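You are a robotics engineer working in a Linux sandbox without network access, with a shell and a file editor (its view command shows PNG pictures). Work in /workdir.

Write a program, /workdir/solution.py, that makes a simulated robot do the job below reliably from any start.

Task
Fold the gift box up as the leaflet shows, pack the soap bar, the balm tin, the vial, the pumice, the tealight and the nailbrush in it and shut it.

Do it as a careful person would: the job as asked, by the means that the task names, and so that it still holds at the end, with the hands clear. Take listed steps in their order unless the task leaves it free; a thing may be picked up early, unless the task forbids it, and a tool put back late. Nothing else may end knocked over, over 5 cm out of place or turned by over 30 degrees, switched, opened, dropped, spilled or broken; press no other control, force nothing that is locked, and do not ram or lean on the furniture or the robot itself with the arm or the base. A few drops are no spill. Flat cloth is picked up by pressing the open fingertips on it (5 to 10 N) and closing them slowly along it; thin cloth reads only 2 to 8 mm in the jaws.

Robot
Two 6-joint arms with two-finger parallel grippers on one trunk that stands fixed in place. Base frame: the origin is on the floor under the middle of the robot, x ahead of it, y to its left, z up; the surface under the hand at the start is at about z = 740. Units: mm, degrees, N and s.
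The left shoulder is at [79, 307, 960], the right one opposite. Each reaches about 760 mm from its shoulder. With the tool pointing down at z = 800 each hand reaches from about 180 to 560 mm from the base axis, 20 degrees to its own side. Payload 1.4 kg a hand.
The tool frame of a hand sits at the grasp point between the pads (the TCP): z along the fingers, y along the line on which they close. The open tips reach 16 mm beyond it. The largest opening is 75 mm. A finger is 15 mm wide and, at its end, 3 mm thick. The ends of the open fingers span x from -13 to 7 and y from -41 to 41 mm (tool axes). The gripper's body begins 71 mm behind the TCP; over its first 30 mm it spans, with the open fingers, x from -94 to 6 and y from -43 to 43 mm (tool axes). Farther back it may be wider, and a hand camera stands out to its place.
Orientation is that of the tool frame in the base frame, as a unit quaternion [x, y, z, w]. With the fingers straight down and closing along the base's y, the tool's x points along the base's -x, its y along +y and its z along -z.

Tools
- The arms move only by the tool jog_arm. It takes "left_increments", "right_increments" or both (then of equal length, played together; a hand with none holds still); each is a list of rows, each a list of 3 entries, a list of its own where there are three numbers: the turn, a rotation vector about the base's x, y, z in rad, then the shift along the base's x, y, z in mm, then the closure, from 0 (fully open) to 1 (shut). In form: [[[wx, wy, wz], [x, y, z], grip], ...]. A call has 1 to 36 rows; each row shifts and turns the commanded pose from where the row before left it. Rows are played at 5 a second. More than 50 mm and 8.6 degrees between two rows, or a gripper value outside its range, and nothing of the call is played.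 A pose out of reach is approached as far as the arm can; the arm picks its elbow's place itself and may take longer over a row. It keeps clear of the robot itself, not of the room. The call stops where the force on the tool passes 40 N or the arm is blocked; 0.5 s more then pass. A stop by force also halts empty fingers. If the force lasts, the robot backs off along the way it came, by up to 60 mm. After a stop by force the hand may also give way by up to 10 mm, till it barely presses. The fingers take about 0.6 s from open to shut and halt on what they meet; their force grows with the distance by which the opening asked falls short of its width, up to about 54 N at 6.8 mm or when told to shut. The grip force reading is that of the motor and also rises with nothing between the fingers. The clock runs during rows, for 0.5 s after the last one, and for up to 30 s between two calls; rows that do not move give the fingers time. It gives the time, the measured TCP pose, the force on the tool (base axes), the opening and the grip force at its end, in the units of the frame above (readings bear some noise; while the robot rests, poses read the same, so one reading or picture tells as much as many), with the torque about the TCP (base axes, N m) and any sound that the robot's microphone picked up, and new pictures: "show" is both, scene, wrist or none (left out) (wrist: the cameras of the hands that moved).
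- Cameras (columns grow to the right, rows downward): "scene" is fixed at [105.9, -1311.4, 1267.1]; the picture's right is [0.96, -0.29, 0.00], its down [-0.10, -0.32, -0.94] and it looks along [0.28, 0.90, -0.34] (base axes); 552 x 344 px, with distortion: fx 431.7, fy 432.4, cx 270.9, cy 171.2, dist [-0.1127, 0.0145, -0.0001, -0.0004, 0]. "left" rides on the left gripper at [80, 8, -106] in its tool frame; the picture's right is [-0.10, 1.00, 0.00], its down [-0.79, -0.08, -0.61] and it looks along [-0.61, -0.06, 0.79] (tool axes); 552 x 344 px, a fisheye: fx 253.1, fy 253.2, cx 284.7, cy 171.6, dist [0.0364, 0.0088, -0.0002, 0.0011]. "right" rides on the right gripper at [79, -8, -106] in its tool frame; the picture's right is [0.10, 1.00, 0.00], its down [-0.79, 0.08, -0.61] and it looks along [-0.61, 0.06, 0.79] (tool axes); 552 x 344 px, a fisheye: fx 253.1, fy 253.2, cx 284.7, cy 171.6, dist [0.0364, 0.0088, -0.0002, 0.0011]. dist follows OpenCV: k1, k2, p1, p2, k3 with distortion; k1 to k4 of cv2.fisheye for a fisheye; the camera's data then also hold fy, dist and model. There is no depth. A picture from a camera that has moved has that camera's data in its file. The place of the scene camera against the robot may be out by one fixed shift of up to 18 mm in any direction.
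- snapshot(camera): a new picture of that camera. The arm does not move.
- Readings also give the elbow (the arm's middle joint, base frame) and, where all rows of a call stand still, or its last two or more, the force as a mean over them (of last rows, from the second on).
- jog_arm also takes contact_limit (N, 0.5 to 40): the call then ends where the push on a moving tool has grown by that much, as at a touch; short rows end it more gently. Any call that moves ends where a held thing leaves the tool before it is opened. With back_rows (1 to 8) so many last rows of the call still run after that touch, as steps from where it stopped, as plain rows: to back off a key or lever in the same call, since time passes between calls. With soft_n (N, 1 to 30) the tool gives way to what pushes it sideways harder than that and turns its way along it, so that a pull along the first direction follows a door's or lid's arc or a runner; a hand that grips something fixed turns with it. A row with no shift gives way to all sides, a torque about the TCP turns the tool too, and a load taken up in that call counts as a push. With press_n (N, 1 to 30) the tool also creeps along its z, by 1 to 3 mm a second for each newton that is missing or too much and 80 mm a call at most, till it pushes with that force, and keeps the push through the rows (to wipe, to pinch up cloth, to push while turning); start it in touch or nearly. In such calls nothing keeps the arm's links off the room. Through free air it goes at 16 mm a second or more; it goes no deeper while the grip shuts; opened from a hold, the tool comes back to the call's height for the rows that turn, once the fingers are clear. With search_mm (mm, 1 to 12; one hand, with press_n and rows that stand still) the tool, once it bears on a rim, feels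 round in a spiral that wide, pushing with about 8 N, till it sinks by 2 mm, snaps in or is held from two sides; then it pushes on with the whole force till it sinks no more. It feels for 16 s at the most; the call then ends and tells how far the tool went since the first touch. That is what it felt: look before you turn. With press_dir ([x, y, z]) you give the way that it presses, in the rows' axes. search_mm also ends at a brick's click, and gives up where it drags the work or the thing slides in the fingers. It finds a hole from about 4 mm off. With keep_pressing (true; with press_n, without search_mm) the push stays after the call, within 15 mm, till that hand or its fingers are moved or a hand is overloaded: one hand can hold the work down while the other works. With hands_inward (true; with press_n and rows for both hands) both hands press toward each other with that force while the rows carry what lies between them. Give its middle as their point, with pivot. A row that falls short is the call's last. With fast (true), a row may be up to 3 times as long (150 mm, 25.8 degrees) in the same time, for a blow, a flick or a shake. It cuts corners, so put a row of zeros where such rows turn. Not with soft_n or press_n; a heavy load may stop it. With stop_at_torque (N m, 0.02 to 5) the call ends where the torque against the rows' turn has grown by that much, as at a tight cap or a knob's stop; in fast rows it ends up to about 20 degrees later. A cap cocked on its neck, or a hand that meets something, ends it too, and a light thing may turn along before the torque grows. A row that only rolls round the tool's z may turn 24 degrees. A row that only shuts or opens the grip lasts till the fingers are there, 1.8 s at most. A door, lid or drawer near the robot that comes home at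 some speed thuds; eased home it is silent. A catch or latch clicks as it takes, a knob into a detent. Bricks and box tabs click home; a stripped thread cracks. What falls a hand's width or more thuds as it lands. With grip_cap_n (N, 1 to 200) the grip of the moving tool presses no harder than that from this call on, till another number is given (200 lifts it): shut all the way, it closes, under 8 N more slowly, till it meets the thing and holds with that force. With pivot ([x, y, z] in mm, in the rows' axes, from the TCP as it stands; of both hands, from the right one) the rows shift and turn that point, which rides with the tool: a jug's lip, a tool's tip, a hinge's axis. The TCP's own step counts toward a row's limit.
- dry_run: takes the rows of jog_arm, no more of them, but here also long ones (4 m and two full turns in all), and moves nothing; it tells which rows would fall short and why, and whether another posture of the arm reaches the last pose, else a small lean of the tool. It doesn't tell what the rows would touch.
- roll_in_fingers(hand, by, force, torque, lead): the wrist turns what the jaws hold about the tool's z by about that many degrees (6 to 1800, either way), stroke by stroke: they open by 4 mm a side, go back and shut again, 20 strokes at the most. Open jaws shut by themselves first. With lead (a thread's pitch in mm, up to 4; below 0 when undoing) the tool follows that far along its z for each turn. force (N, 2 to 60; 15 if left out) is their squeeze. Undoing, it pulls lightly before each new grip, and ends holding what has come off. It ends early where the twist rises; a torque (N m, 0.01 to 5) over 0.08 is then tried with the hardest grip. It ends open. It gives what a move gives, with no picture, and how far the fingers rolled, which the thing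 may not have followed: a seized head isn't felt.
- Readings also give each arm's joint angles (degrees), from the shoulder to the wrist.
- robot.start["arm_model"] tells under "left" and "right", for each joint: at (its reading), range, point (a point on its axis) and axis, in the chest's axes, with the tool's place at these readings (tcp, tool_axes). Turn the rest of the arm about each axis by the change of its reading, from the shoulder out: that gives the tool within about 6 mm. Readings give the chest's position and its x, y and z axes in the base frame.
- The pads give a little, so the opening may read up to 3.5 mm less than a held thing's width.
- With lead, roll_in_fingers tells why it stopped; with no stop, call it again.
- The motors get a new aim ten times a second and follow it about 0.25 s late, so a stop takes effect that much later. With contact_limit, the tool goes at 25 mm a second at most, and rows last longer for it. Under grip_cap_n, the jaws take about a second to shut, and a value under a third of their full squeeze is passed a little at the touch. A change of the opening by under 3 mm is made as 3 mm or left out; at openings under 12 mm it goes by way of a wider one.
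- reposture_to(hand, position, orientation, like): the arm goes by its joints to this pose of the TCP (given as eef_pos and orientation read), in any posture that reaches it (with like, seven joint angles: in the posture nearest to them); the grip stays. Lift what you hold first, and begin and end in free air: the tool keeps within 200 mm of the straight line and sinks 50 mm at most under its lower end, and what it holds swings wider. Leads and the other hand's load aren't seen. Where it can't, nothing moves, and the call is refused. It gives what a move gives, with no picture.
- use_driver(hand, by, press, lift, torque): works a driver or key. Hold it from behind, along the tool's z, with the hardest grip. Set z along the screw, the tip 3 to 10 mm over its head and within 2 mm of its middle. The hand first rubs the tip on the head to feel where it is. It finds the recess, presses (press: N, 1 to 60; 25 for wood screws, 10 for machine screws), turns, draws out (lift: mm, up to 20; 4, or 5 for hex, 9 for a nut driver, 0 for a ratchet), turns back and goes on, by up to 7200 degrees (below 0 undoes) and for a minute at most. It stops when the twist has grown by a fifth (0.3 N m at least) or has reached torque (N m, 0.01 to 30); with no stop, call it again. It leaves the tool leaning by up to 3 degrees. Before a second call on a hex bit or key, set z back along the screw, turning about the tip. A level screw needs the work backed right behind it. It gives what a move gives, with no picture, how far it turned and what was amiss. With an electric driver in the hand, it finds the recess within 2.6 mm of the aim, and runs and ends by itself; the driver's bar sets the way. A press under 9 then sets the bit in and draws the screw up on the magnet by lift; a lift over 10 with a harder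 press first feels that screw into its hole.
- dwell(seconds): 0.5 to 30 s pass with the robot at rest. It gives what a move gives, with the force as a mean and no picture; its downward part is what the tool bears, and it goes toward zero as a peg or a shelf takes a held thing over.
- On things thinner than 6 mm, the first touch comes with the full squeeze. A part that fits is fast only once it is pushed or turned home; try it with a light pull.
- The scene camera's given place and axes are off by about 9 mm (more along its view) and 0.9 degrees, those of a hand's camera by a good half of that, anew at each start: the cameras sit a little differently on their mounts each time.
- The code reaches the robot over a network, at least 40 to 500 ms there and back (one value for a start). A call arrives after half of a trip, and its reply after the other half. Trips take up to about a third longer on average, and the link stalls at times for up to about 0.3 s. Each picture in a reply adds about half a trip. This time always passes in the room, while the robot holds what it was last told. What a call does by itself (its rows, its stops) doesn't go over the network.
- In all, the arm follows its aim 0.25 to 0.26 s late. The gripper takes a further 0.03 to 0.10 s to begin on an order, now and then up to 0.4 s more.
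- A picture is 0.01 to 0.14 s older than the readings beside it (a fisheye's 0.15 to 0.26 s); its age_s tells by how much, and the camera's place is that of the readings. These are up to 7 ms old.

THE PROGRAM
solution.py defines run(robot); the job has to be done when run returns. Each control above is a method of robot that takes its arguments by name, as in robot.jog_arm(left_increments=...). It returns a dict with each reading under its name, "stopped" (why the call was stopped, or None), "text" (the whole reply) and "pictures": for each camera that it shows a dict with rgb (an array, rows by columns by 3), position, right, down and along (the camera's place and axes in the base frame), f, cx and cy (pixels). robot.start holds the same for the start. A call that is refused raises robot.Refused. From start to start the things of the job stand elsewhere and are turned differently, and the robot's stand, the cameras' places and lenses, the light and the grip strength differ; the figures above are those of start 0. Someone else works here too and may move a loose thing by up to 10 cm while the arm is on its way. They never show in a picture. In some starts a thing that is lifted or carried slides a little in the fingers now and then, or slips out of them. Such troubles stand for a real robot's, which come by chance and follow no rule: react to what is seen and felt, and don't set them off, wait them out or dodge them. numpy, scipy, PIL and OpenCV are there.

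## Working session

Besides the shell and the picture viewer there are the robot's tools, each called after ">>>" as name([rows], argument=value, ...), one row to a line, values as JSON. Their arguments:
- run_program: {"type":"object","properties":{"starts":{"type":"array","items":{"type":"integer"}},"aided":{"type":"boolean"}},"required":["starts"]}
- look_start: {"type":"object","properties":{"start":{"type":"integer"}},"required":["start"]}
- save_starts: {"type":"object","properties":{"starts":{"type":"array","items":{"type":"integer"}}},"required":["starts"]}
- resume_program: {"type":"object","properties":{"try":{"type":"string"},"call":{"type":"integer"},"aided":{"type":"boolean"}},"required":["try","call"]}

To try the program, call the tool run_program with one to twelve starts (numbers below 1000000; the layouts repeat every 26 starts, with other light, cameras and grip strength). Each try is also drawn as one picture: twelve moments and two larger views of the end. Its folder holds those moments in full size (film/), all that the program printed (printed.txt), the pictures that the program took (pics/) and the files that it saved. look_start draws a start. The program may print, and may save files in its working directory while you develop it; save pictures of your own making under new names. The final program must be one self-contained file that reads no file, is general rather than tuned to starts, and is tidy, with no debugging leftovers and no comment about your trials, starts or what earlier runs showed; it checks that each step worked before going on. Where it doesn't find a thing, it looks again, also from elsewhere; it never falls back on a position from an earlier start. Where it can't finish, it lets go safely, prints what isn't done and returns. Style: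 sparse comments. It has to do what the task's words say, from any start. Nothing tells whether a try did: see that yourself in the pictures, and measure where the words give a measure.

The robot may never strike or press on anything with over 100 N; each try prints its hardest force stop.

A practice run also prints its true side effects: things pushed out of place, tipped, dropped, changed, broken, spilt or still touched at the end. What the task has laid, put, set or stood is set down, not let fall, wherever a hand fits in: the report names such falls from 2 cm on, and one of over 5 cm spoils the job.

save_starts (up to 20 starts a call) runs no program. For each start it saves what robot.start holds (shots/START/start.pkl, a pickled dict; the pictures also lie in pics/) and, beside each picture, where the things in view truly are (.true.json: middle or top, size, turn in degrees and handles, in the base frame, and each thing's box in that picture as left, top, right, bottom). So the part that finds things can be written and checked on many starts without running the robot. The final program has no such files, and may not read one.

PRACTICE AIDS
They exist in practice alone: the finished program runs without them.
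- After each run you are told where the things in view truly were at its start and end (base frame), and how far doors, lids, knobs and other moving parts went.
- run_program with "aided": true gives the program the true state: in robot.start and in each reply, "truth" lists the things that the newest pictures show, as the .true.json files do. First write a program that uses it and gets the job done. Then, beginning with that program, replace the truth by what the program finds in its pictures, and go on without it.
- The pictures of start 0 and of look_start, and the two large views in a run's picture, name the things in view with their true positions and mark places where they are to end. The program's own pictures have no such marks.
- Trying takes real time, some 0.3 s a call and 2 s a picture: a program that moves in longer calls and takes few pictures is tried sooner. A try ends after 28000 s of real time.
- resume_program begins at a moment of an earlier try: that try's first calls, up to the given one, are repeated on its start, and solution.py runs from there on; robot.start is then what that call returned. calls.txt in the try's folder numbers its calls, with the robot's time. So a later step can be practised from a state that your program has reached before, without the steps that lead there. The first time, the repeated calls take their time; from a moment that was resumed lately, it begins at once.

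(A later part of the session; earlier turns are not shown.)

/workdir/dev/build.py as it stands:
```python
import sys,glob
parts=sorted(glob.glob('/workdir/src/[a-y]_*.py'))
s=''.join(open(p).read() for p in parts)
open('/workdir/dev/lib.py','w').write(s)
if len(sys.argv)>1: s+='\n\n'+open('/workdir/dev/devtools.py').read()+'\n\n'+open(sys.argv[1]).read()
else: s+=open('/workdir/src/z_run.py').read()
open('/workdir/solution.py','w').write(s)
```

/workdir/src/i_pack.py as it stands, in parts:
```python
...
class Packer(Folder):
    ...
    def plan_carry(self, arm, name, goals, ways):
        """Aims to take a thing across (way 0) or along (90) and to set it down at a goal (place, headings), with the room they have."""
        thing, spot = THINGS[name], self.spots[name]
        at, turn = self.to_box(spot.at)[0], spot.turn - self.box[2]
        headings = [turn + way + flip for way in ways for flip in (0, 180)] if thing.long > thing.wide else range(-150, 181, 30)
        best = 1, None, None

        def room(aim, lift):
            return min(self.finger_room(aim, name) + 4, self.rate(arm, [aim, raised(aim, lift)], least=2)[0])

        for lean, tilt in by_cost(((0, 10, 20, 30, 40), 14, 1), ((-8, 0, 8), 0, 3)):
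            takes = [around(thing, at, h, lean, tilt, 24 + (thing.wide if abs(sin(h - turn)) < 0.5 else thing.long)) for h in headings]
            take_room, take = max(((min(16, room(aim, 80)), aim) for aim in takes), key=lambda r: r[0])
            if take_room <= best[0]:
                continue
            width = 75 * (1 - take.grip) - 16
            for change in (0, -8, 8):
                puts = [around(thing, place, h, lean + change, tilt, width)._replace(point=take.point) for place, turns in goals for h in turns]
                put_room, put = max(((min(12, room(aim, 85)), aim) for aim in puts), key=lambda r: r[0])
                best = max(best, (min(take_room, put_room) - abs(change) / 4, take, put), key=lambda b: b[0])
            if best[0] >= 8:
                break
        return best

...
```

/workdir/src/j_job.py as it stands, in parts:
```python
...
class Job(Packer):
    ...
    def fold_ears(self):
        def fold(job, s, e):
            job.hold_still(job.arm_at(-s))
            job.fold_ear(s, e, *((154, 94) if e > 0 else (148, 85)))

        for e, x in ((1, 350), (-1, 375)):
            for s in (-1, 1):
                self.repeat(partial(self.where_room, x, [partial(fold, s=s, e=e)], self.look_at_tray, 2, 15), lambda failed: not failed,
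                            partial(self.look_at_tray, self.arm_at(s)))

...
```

```bash
cd /workdir && export OMP_NUM_THREADS=1 OPENBLAS_NUM_THREADS=1; (timeout 570 python dev/ghost.py 0 2 3 4 5 6 7 8 9 10 11 12 > tmp/ga.txt 2>&1 &) ; timeout 570 python dev/ghost.py 13 14 15 16 17 18 19 20 21 22 23 24 25 > tmp/gb.txt 2>&1; cat tmp/ga.txt tmp/gb.txt
```

```text
0 [ 391. -101.   -1.] ok 852s p39 cpu49 |1 r12 l12 |2 slide[350 -40 -5] l12 l12 r153 r12 l150 l12 r144 r12 l144 |3 slide[385 -40 -5] l12 l12 |4 r11 |5 |6 l12 |7 slide[340  0  0] l12 r19 l7 |8 r10 l8 l10 r8 |9 r25 l12 |10 r12 r10 r12 l12 l7 l11 l11 |11 r9 l14
2 [376. -50. -12.] ok 844s p38 cpu32 |1 r12 l12 |2 slide[350  0  0] l12 l12 r150 r12 l150 slide[375  0  0] l12 l12 r146 r12 l146 |3 slide[385  0  0] l12 l12 |4 r11 |5 |6 l12 |7 slide[340  0  0] l12 r19 l7 |8 r10 l8 l10 r8 |9 r25 l12 |10 r12 r12 r10 l9 l12 l10 |11 r9 l14
3 [342.  39.  22.] ok 844s p38 cpu39 |1 r10 l12 |2 slide[350  0  0] l12 l12 r150 r12 l150 slide[375  0  0] l12 l12 r146 r12 l146 |3 slide[385  0  0] l12 l12 |4 r11 |5 |6 l12 |7 slide[340  0  0] l12 r11 l7 |8 r10 l8 l10 r8 |9 r25 l12 |10 r12 r10 r12 l8 l12 l12 |11 r9 l14
4 [337.  56.  17.] ok 840s p38 cpu38 |1 r10 l12 |2 slide[350 10  0] l12 l12 r154 r12 l150 slide[375  0  0] l12 l12 r146 r12 l146 |3 slide[385  0  0] l12 l12 |4 r11 |5 |6 l12 |7 slide[340  0  0] l12 l19 r7 |8 r10 l8 l10 r8 |9 r25 l12 |10 r12 r10 r12 l12 l11 l8 |11 r9 l14
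5 [379. -36. -32.] ok 850s p38 cpu39 |1 r12 l12 |2 slide[350  0  0] l12 l12 r150 r12 l150 slide[375  0  0] l12 l12 r146 r12 l146 |3 slide[385  0  0] l12 l12 |4 r11 |5 |6 l12 |7 slide[340  0  0] l12 r19 l7 |8 r10 l8 l10 r8 |9 r25 l12 |10 r12 r10 r12 l12 l11 l7 |11 r9 l14
6 [379.   0. -10.] ok 843s p38 cpu36 |1 r12 l12 |2 slide[350  0  0] l12 l12 r150 r12 l150 slide[375  0  0] l12 l12 r146 r12 l146 |3 slide[385  0  0] l12 l12 |4 r11 |5 |6 l12 |7 slide[340  0  0] l12 r14 l7 |8 r10 l8 l10 r8 |9 r25 l12 |10 r12 r10 r8 l12 l11 l4 |11 r9 l14
7 [330.  44. -22.] ok 842s p38 cpu31 |1 r12 l11 |2 slide[350  0  0] l12 l12 r150 r12 l150 slide[375  0  0] l12 l12 r146 r12 l146 |3 slide[385  0  0] l12 l12 |4 r11 |5 |6 l12 |7 slide[340  0  0] l12 r19 l7 |8 r10 l8 l10 r8 |9 r25 l12 |10 r12 r12 r10 l11 l12 l10 |11 r9 l14
8 [ 401. -133.   16.] ok 846s p37 cpu39 |1 r12 l12 |2 slide[350 -30  0] l12 l12 r145 r154 r12 l154 slide[375 -30  0] l12 l12 r146 r12 l147 |3 l12 |4 r11 |5 |6 l12 |7 slide[340 -30  0] l12 r15 l7 |8 r10 l8 l6 r14 |9 r27 l11 |10 r12 r10 r12 l12 l10 l7 |11 r9 l14
9 [ 317. -169.   -9.] ok 870s p37 cpu51 |1 r12 l10 |2 slide[350 -70 -10] l12 l12 r154 r12 l144 l154 l12 r74 r147 r12 l146 |3 slide[390 -50 -10] l12 l12 |4 r12 |5 |6 l12 |7 slide[325 -30  0] l12 r18 l7 |8 r10 l8 l6 r14 |9 r27 l11 |10 r12 r10 r12 l8 l12 l11 |11 r7 l14
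10 [361. -64.  -2.] ok 817s p36 cpu42 |1 r12 l12 |2 l12 r149 r12 l149 l12 r89 r148 r12 l146 |3 slide[385 -30 -5] l12 l12 |4 r12 |5 |6 l12 |7 slide[340 -10  0] l12 r15 l7 |8 r10 l8 l9 r8 |9 r25 l12 |10 r12 r12 r10 l8 l12 l12 |11 r9 l14
13 [460.  27.  29.] ok 863s p40 cpu41 |1 r10 l12 |2 slide[350  0  0] l12 l12 r150 r12 l150 slide[375  0  0] l12 l12 r146 r12 l146 |3 slide[385  0  0] l12 l12 |4 r11 |5 |6 l12 |7 slide[340  0  0] l12 r19 l7 |8 r10 l8 l10 r8 |9 r25 l12 |10 r12 r10 r12 l12 l11 l12 l12 |11 r9 l14
14 [428. -20.   5.] ok 840s p38 cpu26 |1 r12 l12 |2 slide[350  0  0] l12 l12 r150 r12 l150 slide[375  0  0] l12 l12 r146 r12 l146 |3 slide[385  0  0] l12 l12 |4 r11 |5 |6 l12 |7 slide[340  0  0] l12 r11 l7 |8 r10 l8 l10 r8 |9 r25 l12 |10 r12 r12 r10 l12 l11 l8 |11 r9 l14
15 [404. -22.   3.] ok 814s p37 cpu37 |1 r12 l12 |2 slide[350 -10  0] l12 l12 r150 r12 l154 slide[375 -10  0] l12 l12 r146 r12 l146 |3 l12 |4 r11 |5 |6 l12 |7 slide[340  0  0] l12 r19 l7 |8 r10 l8 l10 r8 |9 r25 l12 |10 r12 r10 r12 l11 l12 l10 |11 r9 l14
16 [340. -57.  -4.] ok 840s p38 cpu26 |1 r12 l10 |2 slide[350  0  0] l12 l12 r150 r12 l150 slide[375  0  0] l12 l12 r146 r12 l146 |3 slide[385  0  0] l12 l12 |4 r11 |5 |6 l12 |7 slide[340  0  0] l12 r18 l7 |8 r10 l8 l10 r8 |9 r25 l12 |10 r12 r12 r10 l12 l12 l10 |11 r9 l14
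17 [390.  77.   4.] ok 842s p38 cpu36 |1 r12 l12 |2 slide[350  0  0] l12 l12 r150 r12 l150 slide[375  0  0] l12 l12 r146 r12 l146 |3 slide[385  0  0] l12 l12 |4 r11 |5 |6 l12 |7 slide[340  0  0] l12 r14 l7 |8 r10 l8 l10 r8 |9 r25 l12 |10 r12 r12 r10 l12 l11 l8 |11 r9 l14
18 [ 337. -144.    2.] ok 848s p38 cpu28 |1 r11 l12 |2 slide[355 -20  0] l12 l12 r150 r12 l154 slide[375  0  0] l12 l12 r146 r12 l146 |3 slide[385  0  0] l12 l12 |4 r11 |5 |6 l12 |7 slide[340  0  0] l12 r19 l7 |8 r10 l7 l10 r8 |9 r25 l12 |10 r12 r12 r10 l12 l10 l10 |11 r9 l14
19 [340.  47.   3.] ok 836s p38 cpu32 |1 r12 l12 |2 slide[350  0  0] l12 l12 r150 r12 l150 slide[375  0  0] l12 l12 r146 r12 l146 |3 slide[385  0  0] l12 l12 |4 r11 |5 |6 l12 |7 slide[340  0  0] l12 r18 l7 |8 r10 l8 l10 r8 |9 r25 l12 |10 r12 r10 r12 l12 l12 l10 |11 r9 l14
20 [ 378. -129.    1.] ok 823s p37 cpu39 |1 r12 l12 |2 slide[350 -10  0] l12 l12 r150 r12 l154 slide[375 -10  0] l12 l12 r146 r12 l146 |3 l12 |4 r11 |5 |6 l12 |7 slide[340 -10  0] l12 r14 l7 |8 r10 l8 l8 r8 |9 r25 l12 |10 r12 r12 r12 l12 l10 l12 |11 r9 l14
21 [390. -24.  14.] FAIL the right hand has no room for its next move 667s p32 cpu26 |1 r12 l12 |2 slide[350  0  0] l12 l12 r150 r12 l150 slide[375  0  0] l12 l12 r146 r12 l146 |3 slide[385  0  0] l12 l12 |4 r11 |5 |6 l12 |7 slide[340  0  0] l12 r19 l7 |8 r10 l8 l10 r8 |9 r25 l12 |10 r12 r10 r2 !the right hand has no room for its next mo r2 !the right hand has no room for its next mo r2 !the right hand has no room for its next mo r2 !the right hand has no room for its next mo r2 !the right hand has no room for its next mo r2 !the right hand has no room for its next mo r2 !the right hand has no room for its next mo
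22 [389. -46.  16.] FAIL the left hand has no room for its next move 753s p41 cpu25 |1 r12 l12 |2 slide[350  0  0] l12 l12 r150 r12 l150 slide[375  0  0] l12 l12 r146 r12 l146 |3 slide[385  0  0] l12 l12 |4 r11 |5 |6 l12 |7 slide[340  0  0] l12 r19 l7 |8 r10 l8 l10 r8 |9 r25 l12 |10 r12 r10 r12 l8 l12 l2 !the left hand has no room for its next mov l2 !the left hand has no room for its next mov l2 !the left hand has no room for its next mov l2 !the left hand has no room for its next mov l2 !the left hand has no room for its next mov l2 !the left hand has no room for its next mov l2 !the left hand has no room for its next mov
23 [365.  58. -14.] ok 832s p38 cpu27 |1 r12 l12 |2 slide[350 10  0] l12 l12 r154 r12 l150 slide[375  0  0] l12 l12 r146 r12 l146 |3 slide[385  0  0] l12 l12 |4 r11 |5 |6 l12 |7 slide[340  0  0] l12 r16 l7 |8 r10 l8 l10 r8 |9 r25 l12 |10 r12 r10 r12 l12 l11 l12 |11 r9 l14
24 [ 333. -167.  -13.] ok 833s p37 cpu29 |1 r12 l10 |2 slide[350 -40 -5] l12 l12 r153 r12 l150 l12 r144 r12 l144 |3 slide[385 -50  0] l12 l12 |4 r10 |5 |6 l12 |7 slide[340 -40 -5] l12 r18 l7 |8 r10 l8 l6 r14 |9 r27 l11 |10 r12 r10 r8 l12 l11 l8 |11 r9 l9
25 [362. -16.  17.] ok 842s p38 cpu30 |1 r10 l12 |2 slide[350  0  0] l12 l12 r150 r12 l150 slide[375  0  0] l12 l12 r146 r12 l146 |3 slide[385  0  0] l12 l12 |4 r11 |5 |6 l12 |7 slide[340  0  0] l12 r19 l7 |8 r10 l8 l10 r8 |9 r25 l12 |10 r12 r10 r12 l12 l12 l11 |11 r9 l14
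```

```bash
cd /workdir && sed -i 's/        best = 1, None, None/        best = 2, None, None/' src/i_pack.py && sed -i 's/for e, x in ((1, 350), (-1, 375)):/for e, x in ((1, 350), (-1, 380)):/' src/j_job.py && python dev/build.py dev/e0.py && (OMP_NUM_THREADS=1 python dev/ghost.py 21 & OMP_NUM_THREADS=1 python dev/ghost.py 22; wait); cat tmp/ga.txt | tail -2
```

```text
21 [390. -24.  14.] ok 845s p39 cpu51 |1 r12 l12 |2 slide[350  0  0] l12 l12 r150 r12 l150 slide[380  0  0] l12 l12 r146 r12 l146 |3 l12 |4 r11 |5 |6 l12 |7 slide[340  0  0] l12 r19 l7 |8 r10 l8 l10 r8 |9 r25 l12 |10 r12 r10 r12 r12 l12 l11 l4 |11 r9 l14
22 [389. -46.  16.] ok 840s p39 cpu57 |1 r12 l12 |2 slide[350  0  0] l12 l12 r150 r12 l150 slide[380  0  0] l12 l12 r146 r12 l146 |3 l12 |4 r11 |5 |6 l12 |7 slide[340  0  0] l12 r19 l7 |8 r10 l8 l10 r8 |9 r25 l12 |10 r12 r10 r12 l8 l12 l12 l10 |11 r9 l14
10 [361. -64.  -2.] ok 817s p36 cpu42 |1 r12 l12 |2 l12 r149 r12 l149 l12 r89 r148 r12 l146 |3 slide[385 -30 -5] l12 l12 |4 r12 |5 |6 l12 |7 slide[340 -10  0] l12 r15 l7 |8 r10 l8 l9 r8 |9 r25 l12 |10 r12 r12 r10 l8 l12 l12 |11 r9 l14
11 [430. -66. -15.] ok 846s p37 cpu64 |1 r12 l12 |2 slide[350 -10 -5] l12 l12 r154 r12 l145 l154 slide[375 -10 -5] l12 l12 r146 r12 l146 |3 l12 |4 r7 (26s) |5 |6 l12 |7 slide[340  0  0] l12 r19 l7 |8 r10 l8 l10 r8 |9 r25 l12 |10 r12 r10 r10 l12 l10 l6 |11 r9 l14
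```

>>> run_program(starts=[1,5,9,13], aided=true)

```text
start 1: the program ran to its end; ended at 412 s after 173 calls; force stops 0; side effects: none; picture: runs/051_start1/film.png
truly, at the start (base frame, mm): gift box middle [362.0, -56.0, 741.0], turned -97.0 degrees; soap bar middle [357.0, 182.0, 757.0], turned -96.0 degrees; gift box inside top [364.0, -56.0, 743.0], turned -97.0 degrees; balm tin middle [440.0, 167.0, 757.0], turned -110.0 degrees; vial middle [524.0, 151.0, 757.0], turned -103.0 degrees; pumice middle [339.0, -346.0, 757.0], turned 59.0 degrees; tealight middle [418.0, -379.0, 756.0], turned 67.0 degrees; nailbrush middle [496.0, -413.0, 757.0], turned 73.0 degrees; yellow t-shirt middle [492.0, 481.0, 773.0], its own corners (two of the hem, then the upper outer ends) [[507.0, 525.0, 741.0], [512.0, 470.0, 741.0], [511.0, 382.0, 741.0], [441.0, 526.0, 741.0]], the middle of its top edge [490.0, 451.0, 797.0], 19% lying open; muslin middle [504.0, -653.0, 754.0], its own corners [[494.0, -583.0, 741.0], [440.0, -628.0, 741.0], [534.0, -691.0, 767.0], [579.0, -621.0, 741.0]], 22% lying open; brush board middle [418.0, -379.0, 744.0], turned 67.0 degrees; soap board middle [440.0, 167.0, 744.0], turned -100.0 degrees; gift box left front ear middle [276.0, 86.0, 741.0], turned to -0.0 degrees (shut 90.0, open 0.0); gift box left side middle [378.0, 74.0, 741.0], turned to 0.0 degrees (shut 90.0, open 0.0)
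truly, at the end (base frame, mm): gift box middle [365.0, -52.0, 742.0], turned -97.0 degrees; soap bar middle [357.0, 182.0, 757.0], turned -96.0 degrees; gift box inside top [367.0, -52.0, 743.0], turned -97.0 degrees; balm tin middle [440.0, 167.0, 757.0], turned -110.0 degrees; vial middle [524.0, 151.0, 757.0], turned -103.0 degrees; pumice middle [339.0, -346.0, 757.0], turned 59.0 degrees; tealight middle [418.0, -379.0, 756.0], turned 67.0 degrees; nailbrush middle [496.0, -413.0, 757.0], turned 73.0 degrees; brush board middle [418.0, -379.0, 744.0], turned 67.0 degrees; yellow t-shirt middle [492.0, 481.0, 773.0], its own corners (two of the hem, then the upper outer ends) [[507.0, 525.0, 741.0], [512.0, 470.0, 741.0], [511.0, 382.0, 741.0], [441.0, 526.0, 741.0]], the middle of its top edge [490.0, 451.0, 797.0], 19% lying open; gift box right side middle [353.0, -159.0, 766.0], turned to 87.5 degrees (shut 90.0, open 0.0); gift box right front ear middle [251.0, -156.0, 766.0], turned to -18.2 degrees (shut 90.0, open 0.0); gift box right back ear middle [428.0, -140.0, 767.0], turned to 90.6 degrees (shut 90.0, open 0.0); soap board middle [440.0, 167.0, 744.0], turned -100.0 degrees; gift box left front ear middle [278.0, 74.0, 766.0], turned to -12.2 degrees (shut 90.0, open 0.0); gift box right lid wing middle [550.0, -195.0, 742.0], turned to 0.4 degrees (shut 90.0, open 0.0)
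truly, parts that move: gift box left front ear turns from 90 (shut) to 0 (open) degrees: -0 at the start, -27.9 to -0 on the way, -12.2 at the end; gift box left side turns from 90 (shut) to 0 (open) degrees: 0 at the start, 0 to 146.7 on the way, 86.1 at the end; gift box front wall turns from 90 (shut) to 0 (open) degrees: -0 at the start, -0 to 0.1 on the way, 0.1 at the end; gift box wall top turns from 90 (shut) to 0 (open) degrees: -0 at the start, -0 to -0 on the way, 0 at the end; gift box inner wall turns from 90 (shut) to 0 (open) degrees: -0 at the start, -0 to -0 on the way, 0 at the end; gift box left back ear turns from 90 (shut) to 0 (open) degrees: 0 at the start, -27.9 to 153.5 on the way, 90.6 at the end; gift box right front ear turns from 90 (shut) to 0 (open) degrees: -0 at the start, -42.6 to -0 on the way, -18.2 at the end; gift box right side turns from 90 (shut) to 0 (open) degrees: 0 at the start, 0 to 150.5 on the way, 87.5 at the end
  c129 TROUBLE right hand out of reach, approached as far as the arm can: row 2 (row 2: the arm would meet the robot's body; short by 8.0 mm and 0.0 degrees)
  c142 TROUBLE right hand out of reach, approached as far as the arm can: row 1 (row 1: the arm would meet the robot's body; short by 6.0 mm and 0.0 degrees)
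  c154 TROUBLE right hand out of reach, approached as far as the arm can: row 1 (row 1: the arm would meet the robot's body; short by 5.0 mm and 0.0 degrees)
  c166 TROUBLE right hand out of reach, approached as far as the arm can: row 1 (row 1: the arm would meet the robot's body; short by 4.0 mm and 0.0 degrees)
FAILED at 2 Trouble("right hand out of reach, approached as far as the arm can: row 1 (row 1: the arm would meet the robot's body; short by 4.0 mm and 0.0 degrees)")
0:c37t65 1:c78t170

start 5: the program ran to its end; ended at 267 s after 114 calls; force stops 0; side effects: none; picture: runs/051_start5/film.png
truly, at the start (base frame, mm): gift box middle [379.0, -36.0, 741.0], turned -122.0 degrees; soap bar middle [542.0, 309.0, 757.0], turned 130.0 degrees; gift box inside top [380.0, -37.0, 743.0], turned -122.0 degrees; balm tin middle [473.0, 259.0, 757.0], turned 116.0 degrees; vial middle [404.0, 210.0, 757.0], turned 123.0 degrees; pumice middle [522.0, -411.0, 757.0], turned -121.0 degrees; tealight middle [443.0, -377.0, 756.0], turned -113.0 degrees; nailbrush middle [365.0, -344.0, 757.0], turned -107.0 degrees; yellow t-shirt middle [492.0, 531.0, 773.0], its own corners (two of the hem, then the upper outer ends) [[507.0, 575.0, 741.0], [512.0, 520.0, 741.0], [511.0, 432.0, 741.0], [441.0, 576.0, 741.0]], the middle of its top edge [490.0, 501.0, 797.0], 19% lying open; gift box right side middle [309.0, -147.0, 741.0], turned to 0.0 degrees (shut 90.0, open 0.0); gift box right front ear middle [223.0, -92.0, 741.0], turned to -0.0 degrees (shut 90.0, open 0.0); gift box right back ear middle [395.0, -200.0, 741.0], turned to 0.0 degrees (shut 90.0, open 0.0); gift box front wall middle [293.0, 18.0, 741.0], turned to -0.0 degrees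 (shut 90.0, open 0.0); gift box back wall middle [465.0, -90.0, 741.0], turned to -0.0 degrees (shut 90.0, open 0.0); gift box wall top middle [269.0, 33.0, 741.0], turned to -0.0 degrees (shut 90.0, open 0.0); gift box inner wall middle [246.0, 47.0, 741.0], turned to -0.0 degrees (shut 90.0, open 0.0)
truly, at the end (base frame, mm): gift box middle [380.0, -35.0, 741.0], turned -122.0 degrees; soap bar middle [542.0, 309.0, 757.0], turned 130.0 degrees; gift box inside top [381.0, -36.0, 743.0], turned -122.0 degrees; balm tin middle [473.0, 259.0, 757.0], turned 116.0 degrees; vial middle [404.0, 210.0, 757.0], turned 123.0 degrees; pumice middle [522.0, -411.0, 757.0], turned -121.0 degrees; tealight middle [443.0, -377.0, 756.0], turned -113.0 degrees; nailbrush middle [365.0, -344.0, 757.0], turned -107.0 degrees; brush board middle [443.0, -377.0, 744.0], turned -113.0 degrees; gift box right back ear middle [395.0, -199.0, 742.0], turned to 0.1 degrees (shut 90.0, open 0.0); soap board middle [473.0, 259.0, 744.0], turned 126.0 degrees; gift box right lid wing middle [485.0, -244.0, 742.0], turned to -0.0 degrees (shut 90.0, open 0.0); yellow t-shirt middle [492.0, 531.0, 773.0], its own corners (two of the hem, then the upper outer ends) [[507.0, 575.0, 741.0], [512.0, 520.0, 741.0], [511.0, 432.0, 741.0], [441.0, 576.0, 741.0]], the middle of its top edge [490.0, 501.0, 797.0], 19% lying open; gift box right side middle [310.0, -146.0, 742.0], turned to 0.0 degrees (shut 90.0, open 0.0); gift box left front ear middle [362.0, 130.0, 742.0], turned to 0.0 degrees (shut 90.0, open 0.0); gift box right front ear middle [223.0, -92.0, 742.0], turned to 0.0 degrees (shut 90.0, open 0.0)
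truly, parts that move: gift box right side turns from 90 (shut) to 0 (open) degrees: 0 at the start, 0 to 0 on the way, 0 at the end; gift box right front ear turns from 90 (shut) to 0 (open) degrees: -0 at the start, -0 to -0 on the way, 0 at the end; gift box right back ear turns from 90 (shut) to 0 (open) degrees: 0 at the start, 0 to 0.1 on the way, 0.1 at the end; gift box front wall turns from 90 (shut) to 0 (open) degrees: -0 at the start, -0 to -0 on the way, 0 at the end; gift box back wall turns from 90 (shut) to 0 (open) degrees: -0 at the start, -0 to -0 on the way, 0 at the end; gift box wall top turns from 90 (shut) to 0 (open) degrees: -0 at the start, -0 to -0 on the way, -0 at the end; gift box inner wall turns from 90 (shut) to 0 (open) degrees: -0 at the start, -0 to -0 on the way, -0 at the end; gift box left front ear turns from 90 (shut) to 0 (open) degrees: -0 at the start, -0 to -0 on the way, 0 at the end
  c47 TROUBLE a move was stopped: stopped in row 14 (right hand): the arm was blocked (hand on something outside); the commanded pose is now the measured on
FAILED at 1 Trouble('a move was stopped: stopped in row 14 (right hand): the arm was blocked (hand on something outside); the commanded pose is now the measured one')
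0:c37t64

start 9: the program ran to its end; ended at 271 s after 115 calls; force stops 0; side effects: none; picture: runs/051_start9/film.png
truly, at the start (base frame, mm): gift box middle [317.0, -169.0, 741.0], turned -99.0 degrees; soap bar middle [358.0, 175.0, 757.0], turned -107.0 degrees; gift box inside top [318.0, -169.0, 743.0], turned -99.0 degrees; balm tin middle [437.0, 144.0, 757.0], turned -121.0 degrees; vial middle [515.0, 113.0, 757.0], turned -114.0 degrees; pumice middle [521.0, -443.0, 757.0], turned -82.0 degrees; tealight middle [439.0, -466.0, 756.0], turned -74.0 degrees; nailbrush middle [358.0, -489.0, 757.0], turned -68.0 degrees; gift box left front ear middle [236.0, -24.0, 741.0], turned to -0.0 degrees (shut 90.0, open 0.0); gift box left side middle [337.0, -39.0, 741.0], turned to 0.0 degrees (shut 90.0, open 0.0); gift box front wall middle [217.0, -153.0, 741.0], turned to -0.0 degrees (shut 90.0, open 0.0); gift box wall top middle [189.0, -149.0, 741.0], turned to -0.0 degrees (shut 90.0, open 0.0); gift box inner wall middle [162.0, -145.0, 741.0], turned to -0.0 degrees (shut 90.0, open 0.0); gift box left back ear middle [436.0, -55.0, 741.0], turned to 0.0 degrees (shut 90.0, open 0.0); soap board middle [437.0, 144.0, 744.0], turned -111.0 degrees; gift box back wall middle [417.0, -185.0, 741.0], turned to -0.0 degrees (shut 90.0, open 0.0)
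truly, at the end (base frame, mm): gift box middle [343.0, -78.0, 742.0], turned -100.0 degrees; soap bar middle [358.0, 175.0, 757.0], turned -107.0 degrees; gift box inside top [345.0, -78.0, 743.0], turned -100.0 degrees; balm tin middle [437.0, 144.0, 757.0], turned -121.0 degrees; vial middle [515.0, 113.0, 757.0], turned -114.0 degrees; pumice middle [521.0, -443.0, 757.0], turned -82.0 degrees; tealight middle [439.0, -466.0, 756.0], turned -74.0 degrees; nailbrush middle [358.0, -489.0, 757.0], turned -68.0 degrees; yellow t-shirt middle [492.0, 431.0, 773.0], its own corners (two of the hem, then the upper outer ends) [[507.0, 475.0, 741.0], [511.0, 420.0, 741.0], [511.0, 332.0, 741.0], [441.0, 476.0, 741.0]], the middle of its top edge [490.0, 401.0, 797.0], 19% lying open; gift box right side middle [324.0, -183.0, 766.0], turned to 88.0 degrees (shut 90.0, open 0.0); brush board middle [439.0, -466.0, 744.0], turned -74.0 degrees; gift box right back ear middle [418.0, -179.0, 767.0], turned to 50.0 degrees (shut 90.0, open 0.0); gift box right front ear middle [225.0, -181.0, 765.0], turned to -32.2 degrees (shut 90.0, open 0.0); gift box right lid wing middle [519.0, -232.0, 742.0], turned to 0.0 degrees (shut 90.0, open 0.0); soap board middle [437.0, 144.0, 744.0], turned -111.0 degrees; gift box back wall middle [443.0, -95.0, 742.0], turned to -0.1 degrees (shut 90.0, open 0.0)
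truly, parts that move: gift box left front ear turns from 90 (shut) to 0 (open) degrees: -0 at the start, -27.9 to -0 on the way, -11.6 at the end; gift box left side turns from 90 (shut) to 0 (open) degrees: 0 at the start, 0 to 146.3 on the way, 85.6 at the end; gift box front wall turns from 90 (shut) to 0 (open) degrees: -0 at the start, -0 to 0.1 on the way, 0.1 at the end; gift box wall top turns from 90 (shut) to 0 (open) degrees: -0 at the start, -0 to -0 on the way, -0 at the end; gift box inner wall turns from 90 (shut) to 0 (open) degrees: -0 at the start, -0 to -0 on the way, -0 at the end; gift box left back ear turns from 90 (shut) to 0 (open) degrees: 0 at the start, -27.9 to 0.1 on the way, -11.6 at the end; gift box back wall turns from 90 (shut) to 0 (open) degrees: -0 at the start, -0.1 to 0.1 on the way, -0.1 at the end; gift box right side turns from 90 (shut) to 0 (open) degrees: 0 at the start, 0 to 156.7 on the way, 88 at the end
  c103 TROUBLE right hand out of reach, approached as far as the arm can: row 16 (row 16: the arm would meet the other arm; short by 3.0 mm and 4.0 degrees)
FAILED at 2 Trouble('left hand out of reach, approached as far as the arm can: row 1 (row 1: the arm would meet the other arm; short by 11.0 mm and 2.0 degrees)')
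0:c41t80 1:c82t195

start 13: the program ran to its end; ended at 340 s after 127 calls; force stops 1, the hardest at 40 N; side effects: none; picture: runs/051_start13/film.png
truly, at the start (base frame, mm): gift box middle [460.0, 27.0, 741.0], turned -61.0 degrees; soap bar middle [678.0, 344.0, 757.0], turned 100.0 degrees; gift box inside top [461.0, 27.0, 743.0], turned -61.0 degrees; balm tin middle [593.0, 335.0, 757.0], turned 86.0 degrees; vial middle [509.0, 326.0, 757.0], turned 93.0 degrees; pumice middle [652.0, -252.0, 757.0], turned -62.0 degrees; tealight middle [583.0, -301.0, 756.0], turned -54.0 degrees; nailbrush middle [513.0, -350.0, 757.0], turned -48.0 degrees; yellow t-shirt middle [592.0, 581.0, 773.0], its own corners (two of the hem, then the upper outer ends) [[607.0, 625.0, 741.0], [612.0, 570.0, 741.0], [611.0, 482.0, 741.0], [541.0, 626.0, 741.0]], the middle of its top edge [590.0, 551.0, 797.0], 19% lying open; soap board middle [593.0, 335.0, 744.0], turned 96.0 degrees; muslin middle [605.0, -553.0, 754.0], its own corners [[594.0, -483.0, 741.0], [540.0, -528.0, 741.0], [634.0, -591.0, 767.0], [679.0, -521.0, 741.0]], 22% lying open; brush board middle [583.0, -301.0, 744.0], turned -54.0 degrees; gift box left back ear middle [485.0, 190.0, 741.0], turned to 0.0 degrees (shut 90.0, open 0.0); gift box right front ear middle [433.0, -138.0, 741.0], turned to -0.0 degrees (shut 90.0, open 0.0); gift box left lid wing middle [577.0, 229.0, 741.0], turned to 0.0 degrees (shut 90.0, open 0.0); gift box left side middle [397.0, 141.0, 741.0], turned to 0.0 degrees (shut 90.0, open 0.0)
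truly, at the end (base frame, mm): gift box middle [473.0, 17.0, 741.0], turned -61.0 degrees; soap bar middle [678.0, 344.0, 757.0], turned 100.0 degrees; gift box inside top [475.0, 18.0, 743.0], turned -61.0 degrees; balm tin middle [593.0, 335.0, 757.0], turned 86.0 degrees; vial middle [509.0, 326.0, 757.0], turned 93.0 degrees; pumice middle [652.0, -252.0, 757.0], turned -62.0 degrees; tealight middle [583.0, -301.0, 756.0], turned -54.0 degrees; nailbrush middle [513.0, -350.0, 757.0], turned -48.0 degrees; gift box right front ear middle [437.0, -131.0, 765.0], turned to -5.7 degrees (shut 90.0, open 0.0); gift box left side middle [410.0, 132.0, 742.0], turned to 0.0 degrees (shut 90.0, open 0.0); gift box left back ear middle [499.0, 180.0, 742.0], turned to 0.2 degrees (shut 90.0, open 0.0); brush board middle [583.0, -301.0, 744.0], turned -54.0 degrees; soap board middle [593.0, 335.0, 744.0], turned 96.0 degrees; gift box left front ear middle [320.0, 83.0, 742.0], turned to 0.1 degrees (shut 90.0, open 0.0); gift box left lid wing middle [591.0, 219.0, 742.0], turned to 0.0 degrees (shut 90.0, open 0.0); gift box inner wall middle [336.0, -58.0, 742.0], turned to -0.0 degrees (shut 90.0, open 0.0)
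truly, parts that move: gift box left back ear turns from 90 (shut) to 0 (open) degrees: 0 at the start, 0 to 0.2 on the way, 0.2 at the end; gift box right front ear turns from 90 (shut) to 0 (open) degrees: -0 at the start, -18 to -0 on the way, -5.7 at the end; gift box left lid wing turns from 90 (shut) to 0 (open) degrees: 0 at the start, 0 to 0 on the way, 0 at the end; gift box left side turns from 90 (shut) to 0 (open) degrees: 0 at the start, 0 to 1.3 on the way, 0 at the end; gift box left front ear turns from 90 (shut) to 0 (open) degrees: -0 at the start, -0 to 0.1 on the way, 0.1 at the end; gift box front wall turns from 90 (shut) to 0 (open) degrees: -0 at the start, -0 to 0.1 on the way, 0.1 at the end; gift box wall top turns from 90 (shut) to 0 (open) degrees: -0 at the start, -0.1 to -0 on the way, -0.1 at the end; gift box inner wall turns from 90 (shut) to 0 (open) degrees: -0 at the start, -0 to -0 on the way, -0 at the end
  c66 TROUBLE a move was stopped: stopped in row 13 (left hand): the arm was blocked (hand on something outside); the commanded pose is now the measured one
  c82 TROUBLE a move was stopped: stopped in row 13 (left hand): the arm was blocked (hand on something outside); the commanded pose is now the measured one
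  c98 TROUBLE a move was stopped: stopped in row 13 (right hand): the force on the tool passed its limit at 40 N (the readings are from after the stop); the
FAILED at 1 Trouble('a move was stopped: stopped in row 13 (right hand): the force on the tool passed its limit at 40 N (the readings are from after the stop); the commanded pose is now the measured one')
0:c37t84
```

```bash
cd /workdir; cut -c1-230 runs/051_start1/log.txt | head -90
```

```text
===== 0 find the box and the things
 saw 10 left 363,-54,-5 d1.5,2.0,2.3 n200 0.94 
 saw 12 left 362,-57,-6 d-0.2,-0.8,1.0 n108 0.96 
 saw 14 left 361,-58,-7 d-1.0,-2.0,0.3 n180 0.90 
 saw 16 left 361,-58,-6 d-1.0,-1.8,0.6 n136 0.97 
 saw 18 left 361,-58,-6 d-1.0,-1.5,0.6 n151 0.90 
 saw 20 left 361,-58,-6 d-0.7,-2.0,0.7 n142 0.98 
 saw 23 right 367,-59,-6 d5.2,-2.6,0.9 n173 1.01 
 saw 25 right 367,-57,-7 d5.4,-1.3,0.4 n103 0.94 
 saw 27 right 368,-55,-7 d5.7,0.8,0.5 n174 0.95 
 saw 29 right 367,-55,-7 d5.4,0.7,0.4 n131 1.13 
 saw 31 right 368,-55,-7 d5.6,1.0,0.4 n154 1.01 
 saw 33 right 368,-55,-7 d5.6,1.1,0.3 n120 0.92 
 spotted 35 left soap[365,183,748 82 0.42]d8,1 balm[449,167,748 0 0.29]d9,0 vial[532,154,748 70 0.48]d8,3 | not pumi0.23 teal0.07 nail0.04
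 spotted 37 right pumi[344,-345,748 58 0.76]d5,1 teal[424,-380,748 0 0.75]d6,-1 nail[503,-414,748 74 0.63]d7,-1 | not soap0.00 balm0.01 vial0.06
CHECKPOINT 00 call 37
cpu 9 angles front=0 top=0 inner=0 back=0 lid=0 flap=0 sideL=0 fearL=0 bearL=0 wingL=0 sideR=0 fearR=0 bearR=0 wingR=0
===== 1 fold up the sides
 saw 40 right 367,-57,-7 d5.0,-0.9,0.3 n178 1.07 
 plan right [-5] [0, 28, 0, -15, 30] 10
squeezed t90 c47 r tip[-3,-149,1] lag[-3,6,1] P[0.5,14.5,-3.0] w51.2 box[362.0,-56.0,-7.0] 
pried t94 c48 r tip[-4,-139,31] lag[-4,6,-0] P[0.4,15.2,-4.2] w51.2 sideR=37
under t98 c50 r tip[-2,-161,3] lag[-2,1,1] P[-0.0,-0.1,0.1] w49.9 sideR=15
up t101 c51 r tip[0,-127,36] lag[0,-4,3] P[0.2,5.3,-1.2] w50.4 sideR=60
over t110 c53 r tip[5,-44,28] lag[-0,2,9] P[1.2,4.3,-13.8] w49.9 box[363.0,-56.0,-7.0] sideR=150 bearR=-43 fearR=-43
 saw 59 right 367,-57,-7 d4.3,-0.6,0.4 n258 0.94 sideR=94±1.6(87)
 plan left [-5] [0, -45, 0, -15, 20] 12
squeezed t138 c66 l tip[-3,151,1] lag[-3,-5,1] P[0.3,-14.8,-2.9] w51.2 sideR=87 fearR=-18 bearR=-18
pried t143 c67 l tip[-3,141,30] lag[-3,-4,-1] P[-0.0,-15.3,-3.6] w51.2 sideL=35
under t147 c69 l tip[-0,163,1] lag[-0,1,-0] P[-0.1,-0.3,0.0] w50.2 sideL=13
up t150 c70 l tip[-1,131,34] lag[-1,7,1] P[0.2,-5.6,-0.5] w50.4 sideL=58
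over t158 c72 l tip[4,48,28] lag[-2,3,9] P[1.2,-4.9,-12.5] w50.2 sideL=147 bearL=-28 fearL=-28
 saw 78 left 369,-54,-7 d6.3,1.7,0.4 n209 0.69 sideL=85±0.4(86)
CHECKPOINT 01 call 78
cpu 3 angles front=0 top=0 inner=0 back=0 lid=0 flap=0 sideL=85 fearL=0 bearL=0 wingL=0 sideR=94 fearR=0 bearR=0 wingR=0
===== 2 fold in the ears
rehearsed [369.3 -54.3  -6.6] 12 t170 c78 sideL=86 fearL=-12 bearL=-12
 plan left [0, -10] None 12
hold sideL t179 c81 l tip[-2,109,18] lag[-2,2,1] P[-0.1,-0.0,0.6] w2.1 box[363.0,-52.0,-7.0] sideL=88
 plan right [0, 145, 1, 0] None 145
hold bearR t186 c84 r tip[105,-105,32] lag[-1,2,0] P[0.2,0.3,0.4] w2.1 box[364.0,-52.0,-6.0] bearR=-0
ear t186 c84 r tip[105,-105,32] lag[-1,2,0] P[0.2,0.3,0.4] w2.1 
held t194 c86 r tip[47,-88,32] lag[0,1,-0] P[-0.0,-0.2,-0.3] w2.1 box[363.0,-52.0,-7.0] bearR=145
off t199 c89 box[364.0,-52.0,-6.0] bearR=81
 plan right [89, 154, -1, 0] None 154
hold bearR t209 c92 r tip[75,-59,34] lag[1,2,0] P[0.0,-0.4,-0.0] w2.1 box[364.0,-53.0,-6.0] bearR=89
ear t209 c92 r tip[75,-59,34] lag[1,2,0] P[0.0,-0.4,-0.0] w2.1 
held t217 c94 r tip[32,-85,33] lag[1,2,0] P[-0.1,-0.3,0.4] w2.1 bearR=153
off t223 c97 bearR=91
 saw 99 right 369,-53,-6 d5.2,0.2,-0.2 n171 0.85 sideL=88±1.0(88) sideR=91±2.4(87)
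rehearsed [369.2 -52.8  -6.2] 12 t229 c99 
 plan right [0, -10] None 12
hold sideR t238 c102 r tip[-2,-107,16] lag[-2,-0,-2] P[-0.0,-0.1,1.5] w2.1 
 plan left [0, 145, 1, -12] None 144
hold bearL t245 c107 l tip[105,108,32] lag[0,1,0] P[-0.1,0.2,0.1] w2.1 bearL=0
ear t245 c107 l tip[105,108,32] lag[0,1,0] P[-0.1,0.2,0.1] w2.1 
held t254 c109 l tip[47,93,33] lag[0,4,0] P[-0.1,0.4,0.3] w2.1 box[363.0,-53.0,-6.0] bearL=146
off t258 c112 box[364.0,-53.0,-6.0] bearL=81 sideL=86
 plan left [94, 154, -1, 0] None 153
hold bearL t268 c115 l tip[70,66,31] lag[0,4,-3] P[-0.6,0.2,1.1] w2.1 bearL=95
ear t268 c115 l tip[70,66,31] lag[0,4,-3] P[-0.6,0.2,1.1] w2.1 
held t277 c117 l tip[38,89,31] lag[7,2,-2] P[-1.1,0.1,1.7] w2.1 box[365.0,-53.0,-7.0] z743.0 tilt1 bearL=153
off t282 c120 box[364.0,-53.0,-6.0] bearL=91
 saw 122 left 371,-53,-6 d6.5,-0.2,-0.1 n233 0.89 sideL=86±1.2(86) sideR=90±0.8(88)
rehearsed [370.5 -53.2  -6.1] 12 t287 c122 
 plan left [0, -10] None 12
hold sideL t295 c125 l tip[-3,108,18] lag[-3,1,0] P[-0.1,0.5,0.5] w2.1 box[364.0,-52.0,-6.0] sideL=88
 plan right [20, 148, -1, 0] None 146
   >> 129 right hand out of reach, approached as far as the arm can: row 2 (row 2: the arm would meet the robot's body; short by 8.0 mm and 0.0 degrees)
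TROUBLE right hand out of reach, approached as far as the arm can: row 2 (row 2: the arm would meet the robot's body; short by 8.0 mm and 0.0 degrees) t304 c129 box[365.0,-52.0,-6.0] 
 saw 136 right 369,-53,-6 d4.2,-1.2,-0.2 n190 0.99 sideL=86±0.6(86) sideR=85±1.3(88)
rehearsed [369.2 -53.2  -6.2] 12 t318 c136 sideL=86
 plan left [0, -10] None 12
hold sideL t329 c140 l tip[-2,109,18] lag[-2,2,0] P[0.0,-0.3,-0.6] w2.1 box[366.0,-52.0,-6.0] sideL=88
 plan right [25, 148, -1, 0] None 146
   >> 142 right hand out of reach, approached as far as the arm can: row 1 (row 1: the arm would meet the robot's body; short by 6.0 mm and 0.0 degrees)
TROUBLE right hand out of reach, approached as far as the arm can: row 1 (row 1: the arm would meet the robot's body; short by 6.0 mm and 0.0 degrees) t336 c142 
 saw 148 right 369,-52,-6 d3.4,-0.5,-0.3 n183 0.99 sideL=86±0.6(86) sideR=85±4.0(88)
rehearsed [369.4 -52.5  -6.3] 12 t348 c148 sideL=86
 plan left [0, -10] None 12
hold sideL t360 c152 l tip[-1,108,18] lag[-1,1,-0] P[-0.5,-0.2,0.3] w2.1 box[366.0,-51.0,-6.0] sideL=88
 plan right [25, 148, -1, 0] None 146
   >> 154 right hand out of reach, approached as far as the arm can: row 1 (row 1: the arm would meet the robot's body; short by 5.0 mm and 0.0 degrees)
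TROUBLE right hand out of reach, approached as far as the arm can: row 1 (row 1: the arm would meet the robot's body; short by 5.0 mm and 0.0 degrees) t366 c154 
 saw 160 right 370,-53,-7 d3.6,-1.6,-0.6 n188 1.02 sideL=86±0.6(86) sideR=85±1.4(88)
rehearsed [369.6 -52.6  -6.6] 12 t378 c160 sideL=86
 plan left [0, -10] None 12
hold sideL t390 c164 l tip[0,109,18] lag[0,2,0] P[-0.1,-0.1,0.4] w2.1 box[366.0,-52.0,-7.0] sideL=88
 plan right [25, 148, -1, 0] None 146
   >> 166 right hand out of reach, approached as far as the arm can: row 1 (row 1: the arm would meet the robot's body; short by 4.0 mm and 0.0 degrees)
```

```bash
cd /workdir && grep -n -A200 '===== 1' runs/051_start5/log.txt | cut -c1-200 | head -32; echo ======; grep -A200 '===== 1' runs/051_start13/log.txt | cut -c1-200 | head -48
```

```text
18:===== 1 fold up the sides
19- saw 40 right 374,-37,-32 d-4.5,-1.1,-0.1 n190 1.00 
20- plan right [-5] [0, 45, 0, -15, 20] 10
21-   >> 47 stops so far: 1 | stopped in row 14 (right hand): the arm was blocked (hand on something outside); the commanded pose is now the measured one
22-TROUBLE a move was stopped: stopped in row 14 (right hand): the arm was blocked (hand on something outside); the commanded pose is now the measured one t90 c47 box[379.0,-36.0,-32.0] 
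23-   >> 48 stops so far: 1
24-   >> 49 stops so far: 1
25-   >> 50 stops so far: 1
26-   >> 51 stops so far: 1
27-   >> 52 stops so far: 1
28-   >> 53 stops so far: 1
29-   >> 54 stops so far: 1
30-   >> 55 stops so far: 1
31- saw 56 right 375,-37,-32 d-5.5,-1.9,-0.1 n190 1.00 sideR=0±2.0(0)
32- plan right [-5] [0, 28, 0, -15, 20] 15
33-   >> 57 stops so far: 1
34-   >> 58 stops so far: 1
35-   >> 59 stops so far: 1
36-   >> 60 stops so far: 1
37-   >> 61 stops so far: 1
38-   >> 62 stops so far: 1
39-   >> 63 stops so far: 1
40-squeezed t125 c63 r tip[37,-23,53] lag[37,133,52] P[0.3,-8.6,5.7] w50.2 box[380.0,-35.0,-32.0] 
41-   >> 64 stops so far: 1
42-pried t129 c64 r tip[33,-16,82] lag[33,130,51] P[-0.0,-8.5,5.4] w50.2 
43-   >> 65 stops so far: 1
44-   >> 66 stops so far: 1
45-under t134 c66 r tip[1,-145,4] lag[1,16,2] P[0.3,-3.3,1.9] w50.2 
46-   >> 67 stops so far: 1
47-up t137 c67 r tip[14,-69,49] lag[14,54,16] P[0.5,-3.8,1.0] w50.2 
48-   >> 68 stops so far: 1
49-   >> 69 stops so far: 1
======
===== 1 fold up the sides
 saw 40 right 449,25,29 d-10.7,-2.1,-0.2 n206 1.04 
 plan right [-15] [0, 45, 0, -15, 30] 11
squeezed t113 c47 r tip[-4,-145,1] lag[-4,11,1] P[0.0,14.4,-3.8] w51.0 box[460.0,27.0,29.0] 
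pried t118 c48 r tip[-4,-136,28] lag[-4,9,-3] P[-0.3,15.1,-4.0] w51.0 sideR=33
under t123 c50 r tip[-0,-161,3] lag[-0,1,1] P[0.2,0.1,-0.5] w49.9 sideR=12
up t126 c51 r tip[-0,-127,32] lag[-0,-4,-1] P[-0.1,4.5,1.7] w50.2 sideR=57
over t136 c53 r tip[5,-49,29] lag[-2,-3,10] P[1.2,4.1,-12.0] w49.9 sideR=143 bearR=-18 fearR=-18
 saw 59 right 451,25,29 d-8.8,-2.5,-0.0 n245 0.89 sideR=87±0.8(84)
 plan left [-5] [0, -45, -20, -15, 30] 10
   >> 66 stops so far: 1 | stopped in row 13 (left hand): the arm was blocked (hand on something outside); the commanded pose is now the measured one
TROUBLE a move was stopped: stopped in row 13 (left hand): the arm was blocked (hand on something outside); the commanded pose is now the measured one t169 c66 box[463.0,24.0,28.0] sideR=84 bearR=-6 f
   >> 67 stops so far: 1
   >> 68 stops so far: 1
   >> 69 stops so far: 1
   >> 70 stops so far: 1
   >> 71 stops so far: 1
   >> 72 stops so far: 1
   >> 73 stops so far: 1
   >> 74 stops so far: 1
 saw 75 left 452,23,29 d-12.2,0.0,-0.2 n171 0.96 sideL=-0±2.0(0)
 plan left [-5] [0, -28, -20, -15, 30] 11
   >> 76 stops so far: 1
   >> 77 stops so far: 1
   >> 78 stops so far: 1
   >> 79 stops so far: 1
   >> 80 stops so far: 1
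   >> 81 stops so far: 1
   >> 82 stops so far: 2 | stopped in row 13 (left hand): the arm was blocked (hand on something outside); the commanded pose is now the measured one
TROUBLE a move was stopped: stopped in row 13 (left hand): the arm was blocked (hand on something outside); the commanded pose is now the measured one t211 c82 box[464.0,22.0,29.0] 
   >> 83 stops so far: 2
   >> 84 stops so far: 2
   >> 85 stops so far: 2
   >> 86 stops so far: 2
   >> 87 stops so far: 2
   >> 88 stops so far: 2
   >> 89 stops so far: 2
   >> 90 stops so far: 2
 saw 91 left 455,22,29 d-11.3,0.2,-0.0 n169 0.96 sideL=2±1.9(0)
 plan left [-5] [0, -28, -20, -15, 30] 11
   >> 92 stops so far: 2
   >> 93 stops so far: 2
   >> 94 stops so far: 2
   >> 95 stops so far: 2
   >> 96 stops so far: 2
   >> 97 stops so far: 2
   >> 98 stops so far: 3, the hardest at 40 N | stopped in row 13 (right hand): the force on the tool passed its limit at 40 N (the readings are from after the stop); the commanded pose is now the mea
TROUBLE a move was stopped: stopped in row 13 (right hand): the force on the tool passed its limit at 40 N (the readings are from after the stop); the commanded pose is now the measured one t254 c98 b
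```

```bash
cd /workdir && sed -n 42,66p runs/051_start5/calls.txt | cut -c1-220; echo; sed -n 60,68p runs/051_start13/calls.txt | cut -c1-220; grep -A200 '===== 2' runs/051_start9/log.txt | grep -v 'stops so far: .$' | cut -c1-200 | head -40; ls runs/051_start5/film
```

```text
42 79.1 s jog_arm
43 80.5 s jog_arm
44 82.7 s jog_arm
45 84.1 s jog_arm
46 85.6 s jog_arm
47 89.5 s jog_arm
48 90.9 s jog_arm
49 92.7 s jog_arm
50 94.8 s jog_arm
51 96.2 s jog_arm
52 98.0 s jog_arm
53 100.2 s jog_arm
54 103.4 s jog_arm
55 107.4 s jog_arm
56 107.5 s snapshot
57 111.7 s jog_arm
58 115.3 s jog_arm
59 116.7 s jog_arm
60 118.7 s jog_arm
61 120.0 s jog_arm
62 121.6 s jog_arm
63 125.0 s jog_arm
64 129.2 s jog_arm
65 132.8 s jog_arm
66 134.2 s jog_arm

60 154.4 s jog_arm
61 156.8 s jog_arm
62 158.6 s jog_arm
63 161.2 s jog_arm
64 163.0 s jog_arm
65 165.0 s jog_arm
66 169.1 s jog_arm
67 170.8 s jog_arm
68 172.9 s jog_arm
===== 2 fold in the ears
rehearsed [350. -80. -10.] 12 t195 c82 sideL=86 fearL=-12 bearL=-12
 plan left [0, -10] None 12
hold sideL t209 c86 l tip[1,109,19] lag[1,2,1] P[0.1,-0.3,-0.5] w2.0 box[317.0,-168.0,-9.0] sideR=88 sideL=88
hold sideR t209 c86 r tip[-1,-107,16] lag[-1,0,-2] P[-0.2,-0.2,3.0] w2.0 
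 saw 95 right 348,-82,-10 d-3.7,-1.0,-1.0 n205 0.86 sideL=86±0.6(86) sideR=90±0.5(88)
 plan left [0, -10] None 12
hold sideL t238 c99 l tip[1,107,18] lag[1,-0,-0] P[-0.3,0.0,0.3] w2.0 box[352.0,-85.0,-9.0] 
 plan right [0, 154, 1, 12] None 153
hold bearR t245 c102 r tip[105,-109,31] lag[0,-1,-1] P[0.1,0.5,0.1] w2.0 bearR=-0
ear t245 c102 r tip[105,-109,31] lag[0,-1,-1] P[0.1,0.5,0.1] w2.0 
   >> 103 right hand out of reach, approached as far as the arm can: row 16 (row 16: the arm would meet the other arm; short by 3.0 mm and 4.0 degrees)
TROUBLE right hand out of reach, approached as far as the arm can: row 16 (row 16: the arm would meet the other arm; short by 3.0 mm and 4.0 degrees) t249 c103 bearR=90
   >> 105 left hand out of reach, approached as far as the arm can: row 4 (row 4: the arm would meet the other arm; short by 5.0 mm and 0.0 degrees)
   >> 106 left hand out of reach, approached as far as the arm can: row 1 (row 1: the arm would meet the other arm; short by 10.0 mm and 0.0 degrees)
   >> 110 left hand out of reach, approached as far as the arm can: row 1 (row 1: the arm would meet the other arm; short by 11.0 mm and 2.0 degrees)
Traceback (most recent call last):
  File "solution.py", line 2236, in run
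    STEPS[names[k]](c); dump(c, f'{k:02d}')
    ~~~~~~~~~~~~~~~^^^
  File "solution.py", line 2052, in fold_ears
    self.repeat(partial(self.where_room, x, [partial(fold, s=s, e=e)], self.look_at_tray, 2, 15), lambda failed: not failed,
    ~~~~~~~~~~~^^^^^^^^^^^^^^^^^^^^^^^^^^^^^^^^^^^^^^^^^^^^^^^^^^^^^^^^^^^^^^^^^^^^^^^^^^^^^^^^^^^^^^^^^^^^^^^^^^^^^^^^^^^^^
  File "solution.py", line 2014, in repeat
    look()
    ~~~~^^
  File "solution.py", line 2024, in look_at_tray
    self.look(arm, vec(0, 0, 15), {"sideL": 6, "sideR": 6, **loose} if self.angles["front"] < 70 else loose, 300)
    ~~~~~~~~~^^^^^^^^^^^^^^^^^^^^^^^^^^^^^^^^^^^^^^^^^^^^^^^^^^^^^^^^^^^^^^^^^^^^^^^^^^^^^^^^^^^^^^^^^^^^^^^^^^^^
  File "solution.py", line 1202, in look
    self.park(self.other(arm))
    ~~~~~~~~~^^^^^^^^^^^^^^^^^
  File "solution.py", line 979, in park
    self.travel(arm, PARKED, alone=True)
    ~~~~~~~~~~~^^^^^^^^^^^^^^^^^^^^^^^^^
  File "solution.py", line 975, in travel
    return self.run({arm: track or [(goal, grip, np.zeros(6))]}, **{"rest": 1, **options})
           ~~~~~~~~^^^^^^^^^^^^^^^^^^^^^^^^^^^^^^^^^^^^^^^^^^^^^^^^^^^^^^^^^^^^^^^^^^^^^^^
00_0s.png
01_22s.png
02_42s.png
03_56s.png
04_79s.png
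05_96s.png
06_119s.png
07_146s.png
08_174s.png
09_198s.png
10_237s.png
11_267s.png
```

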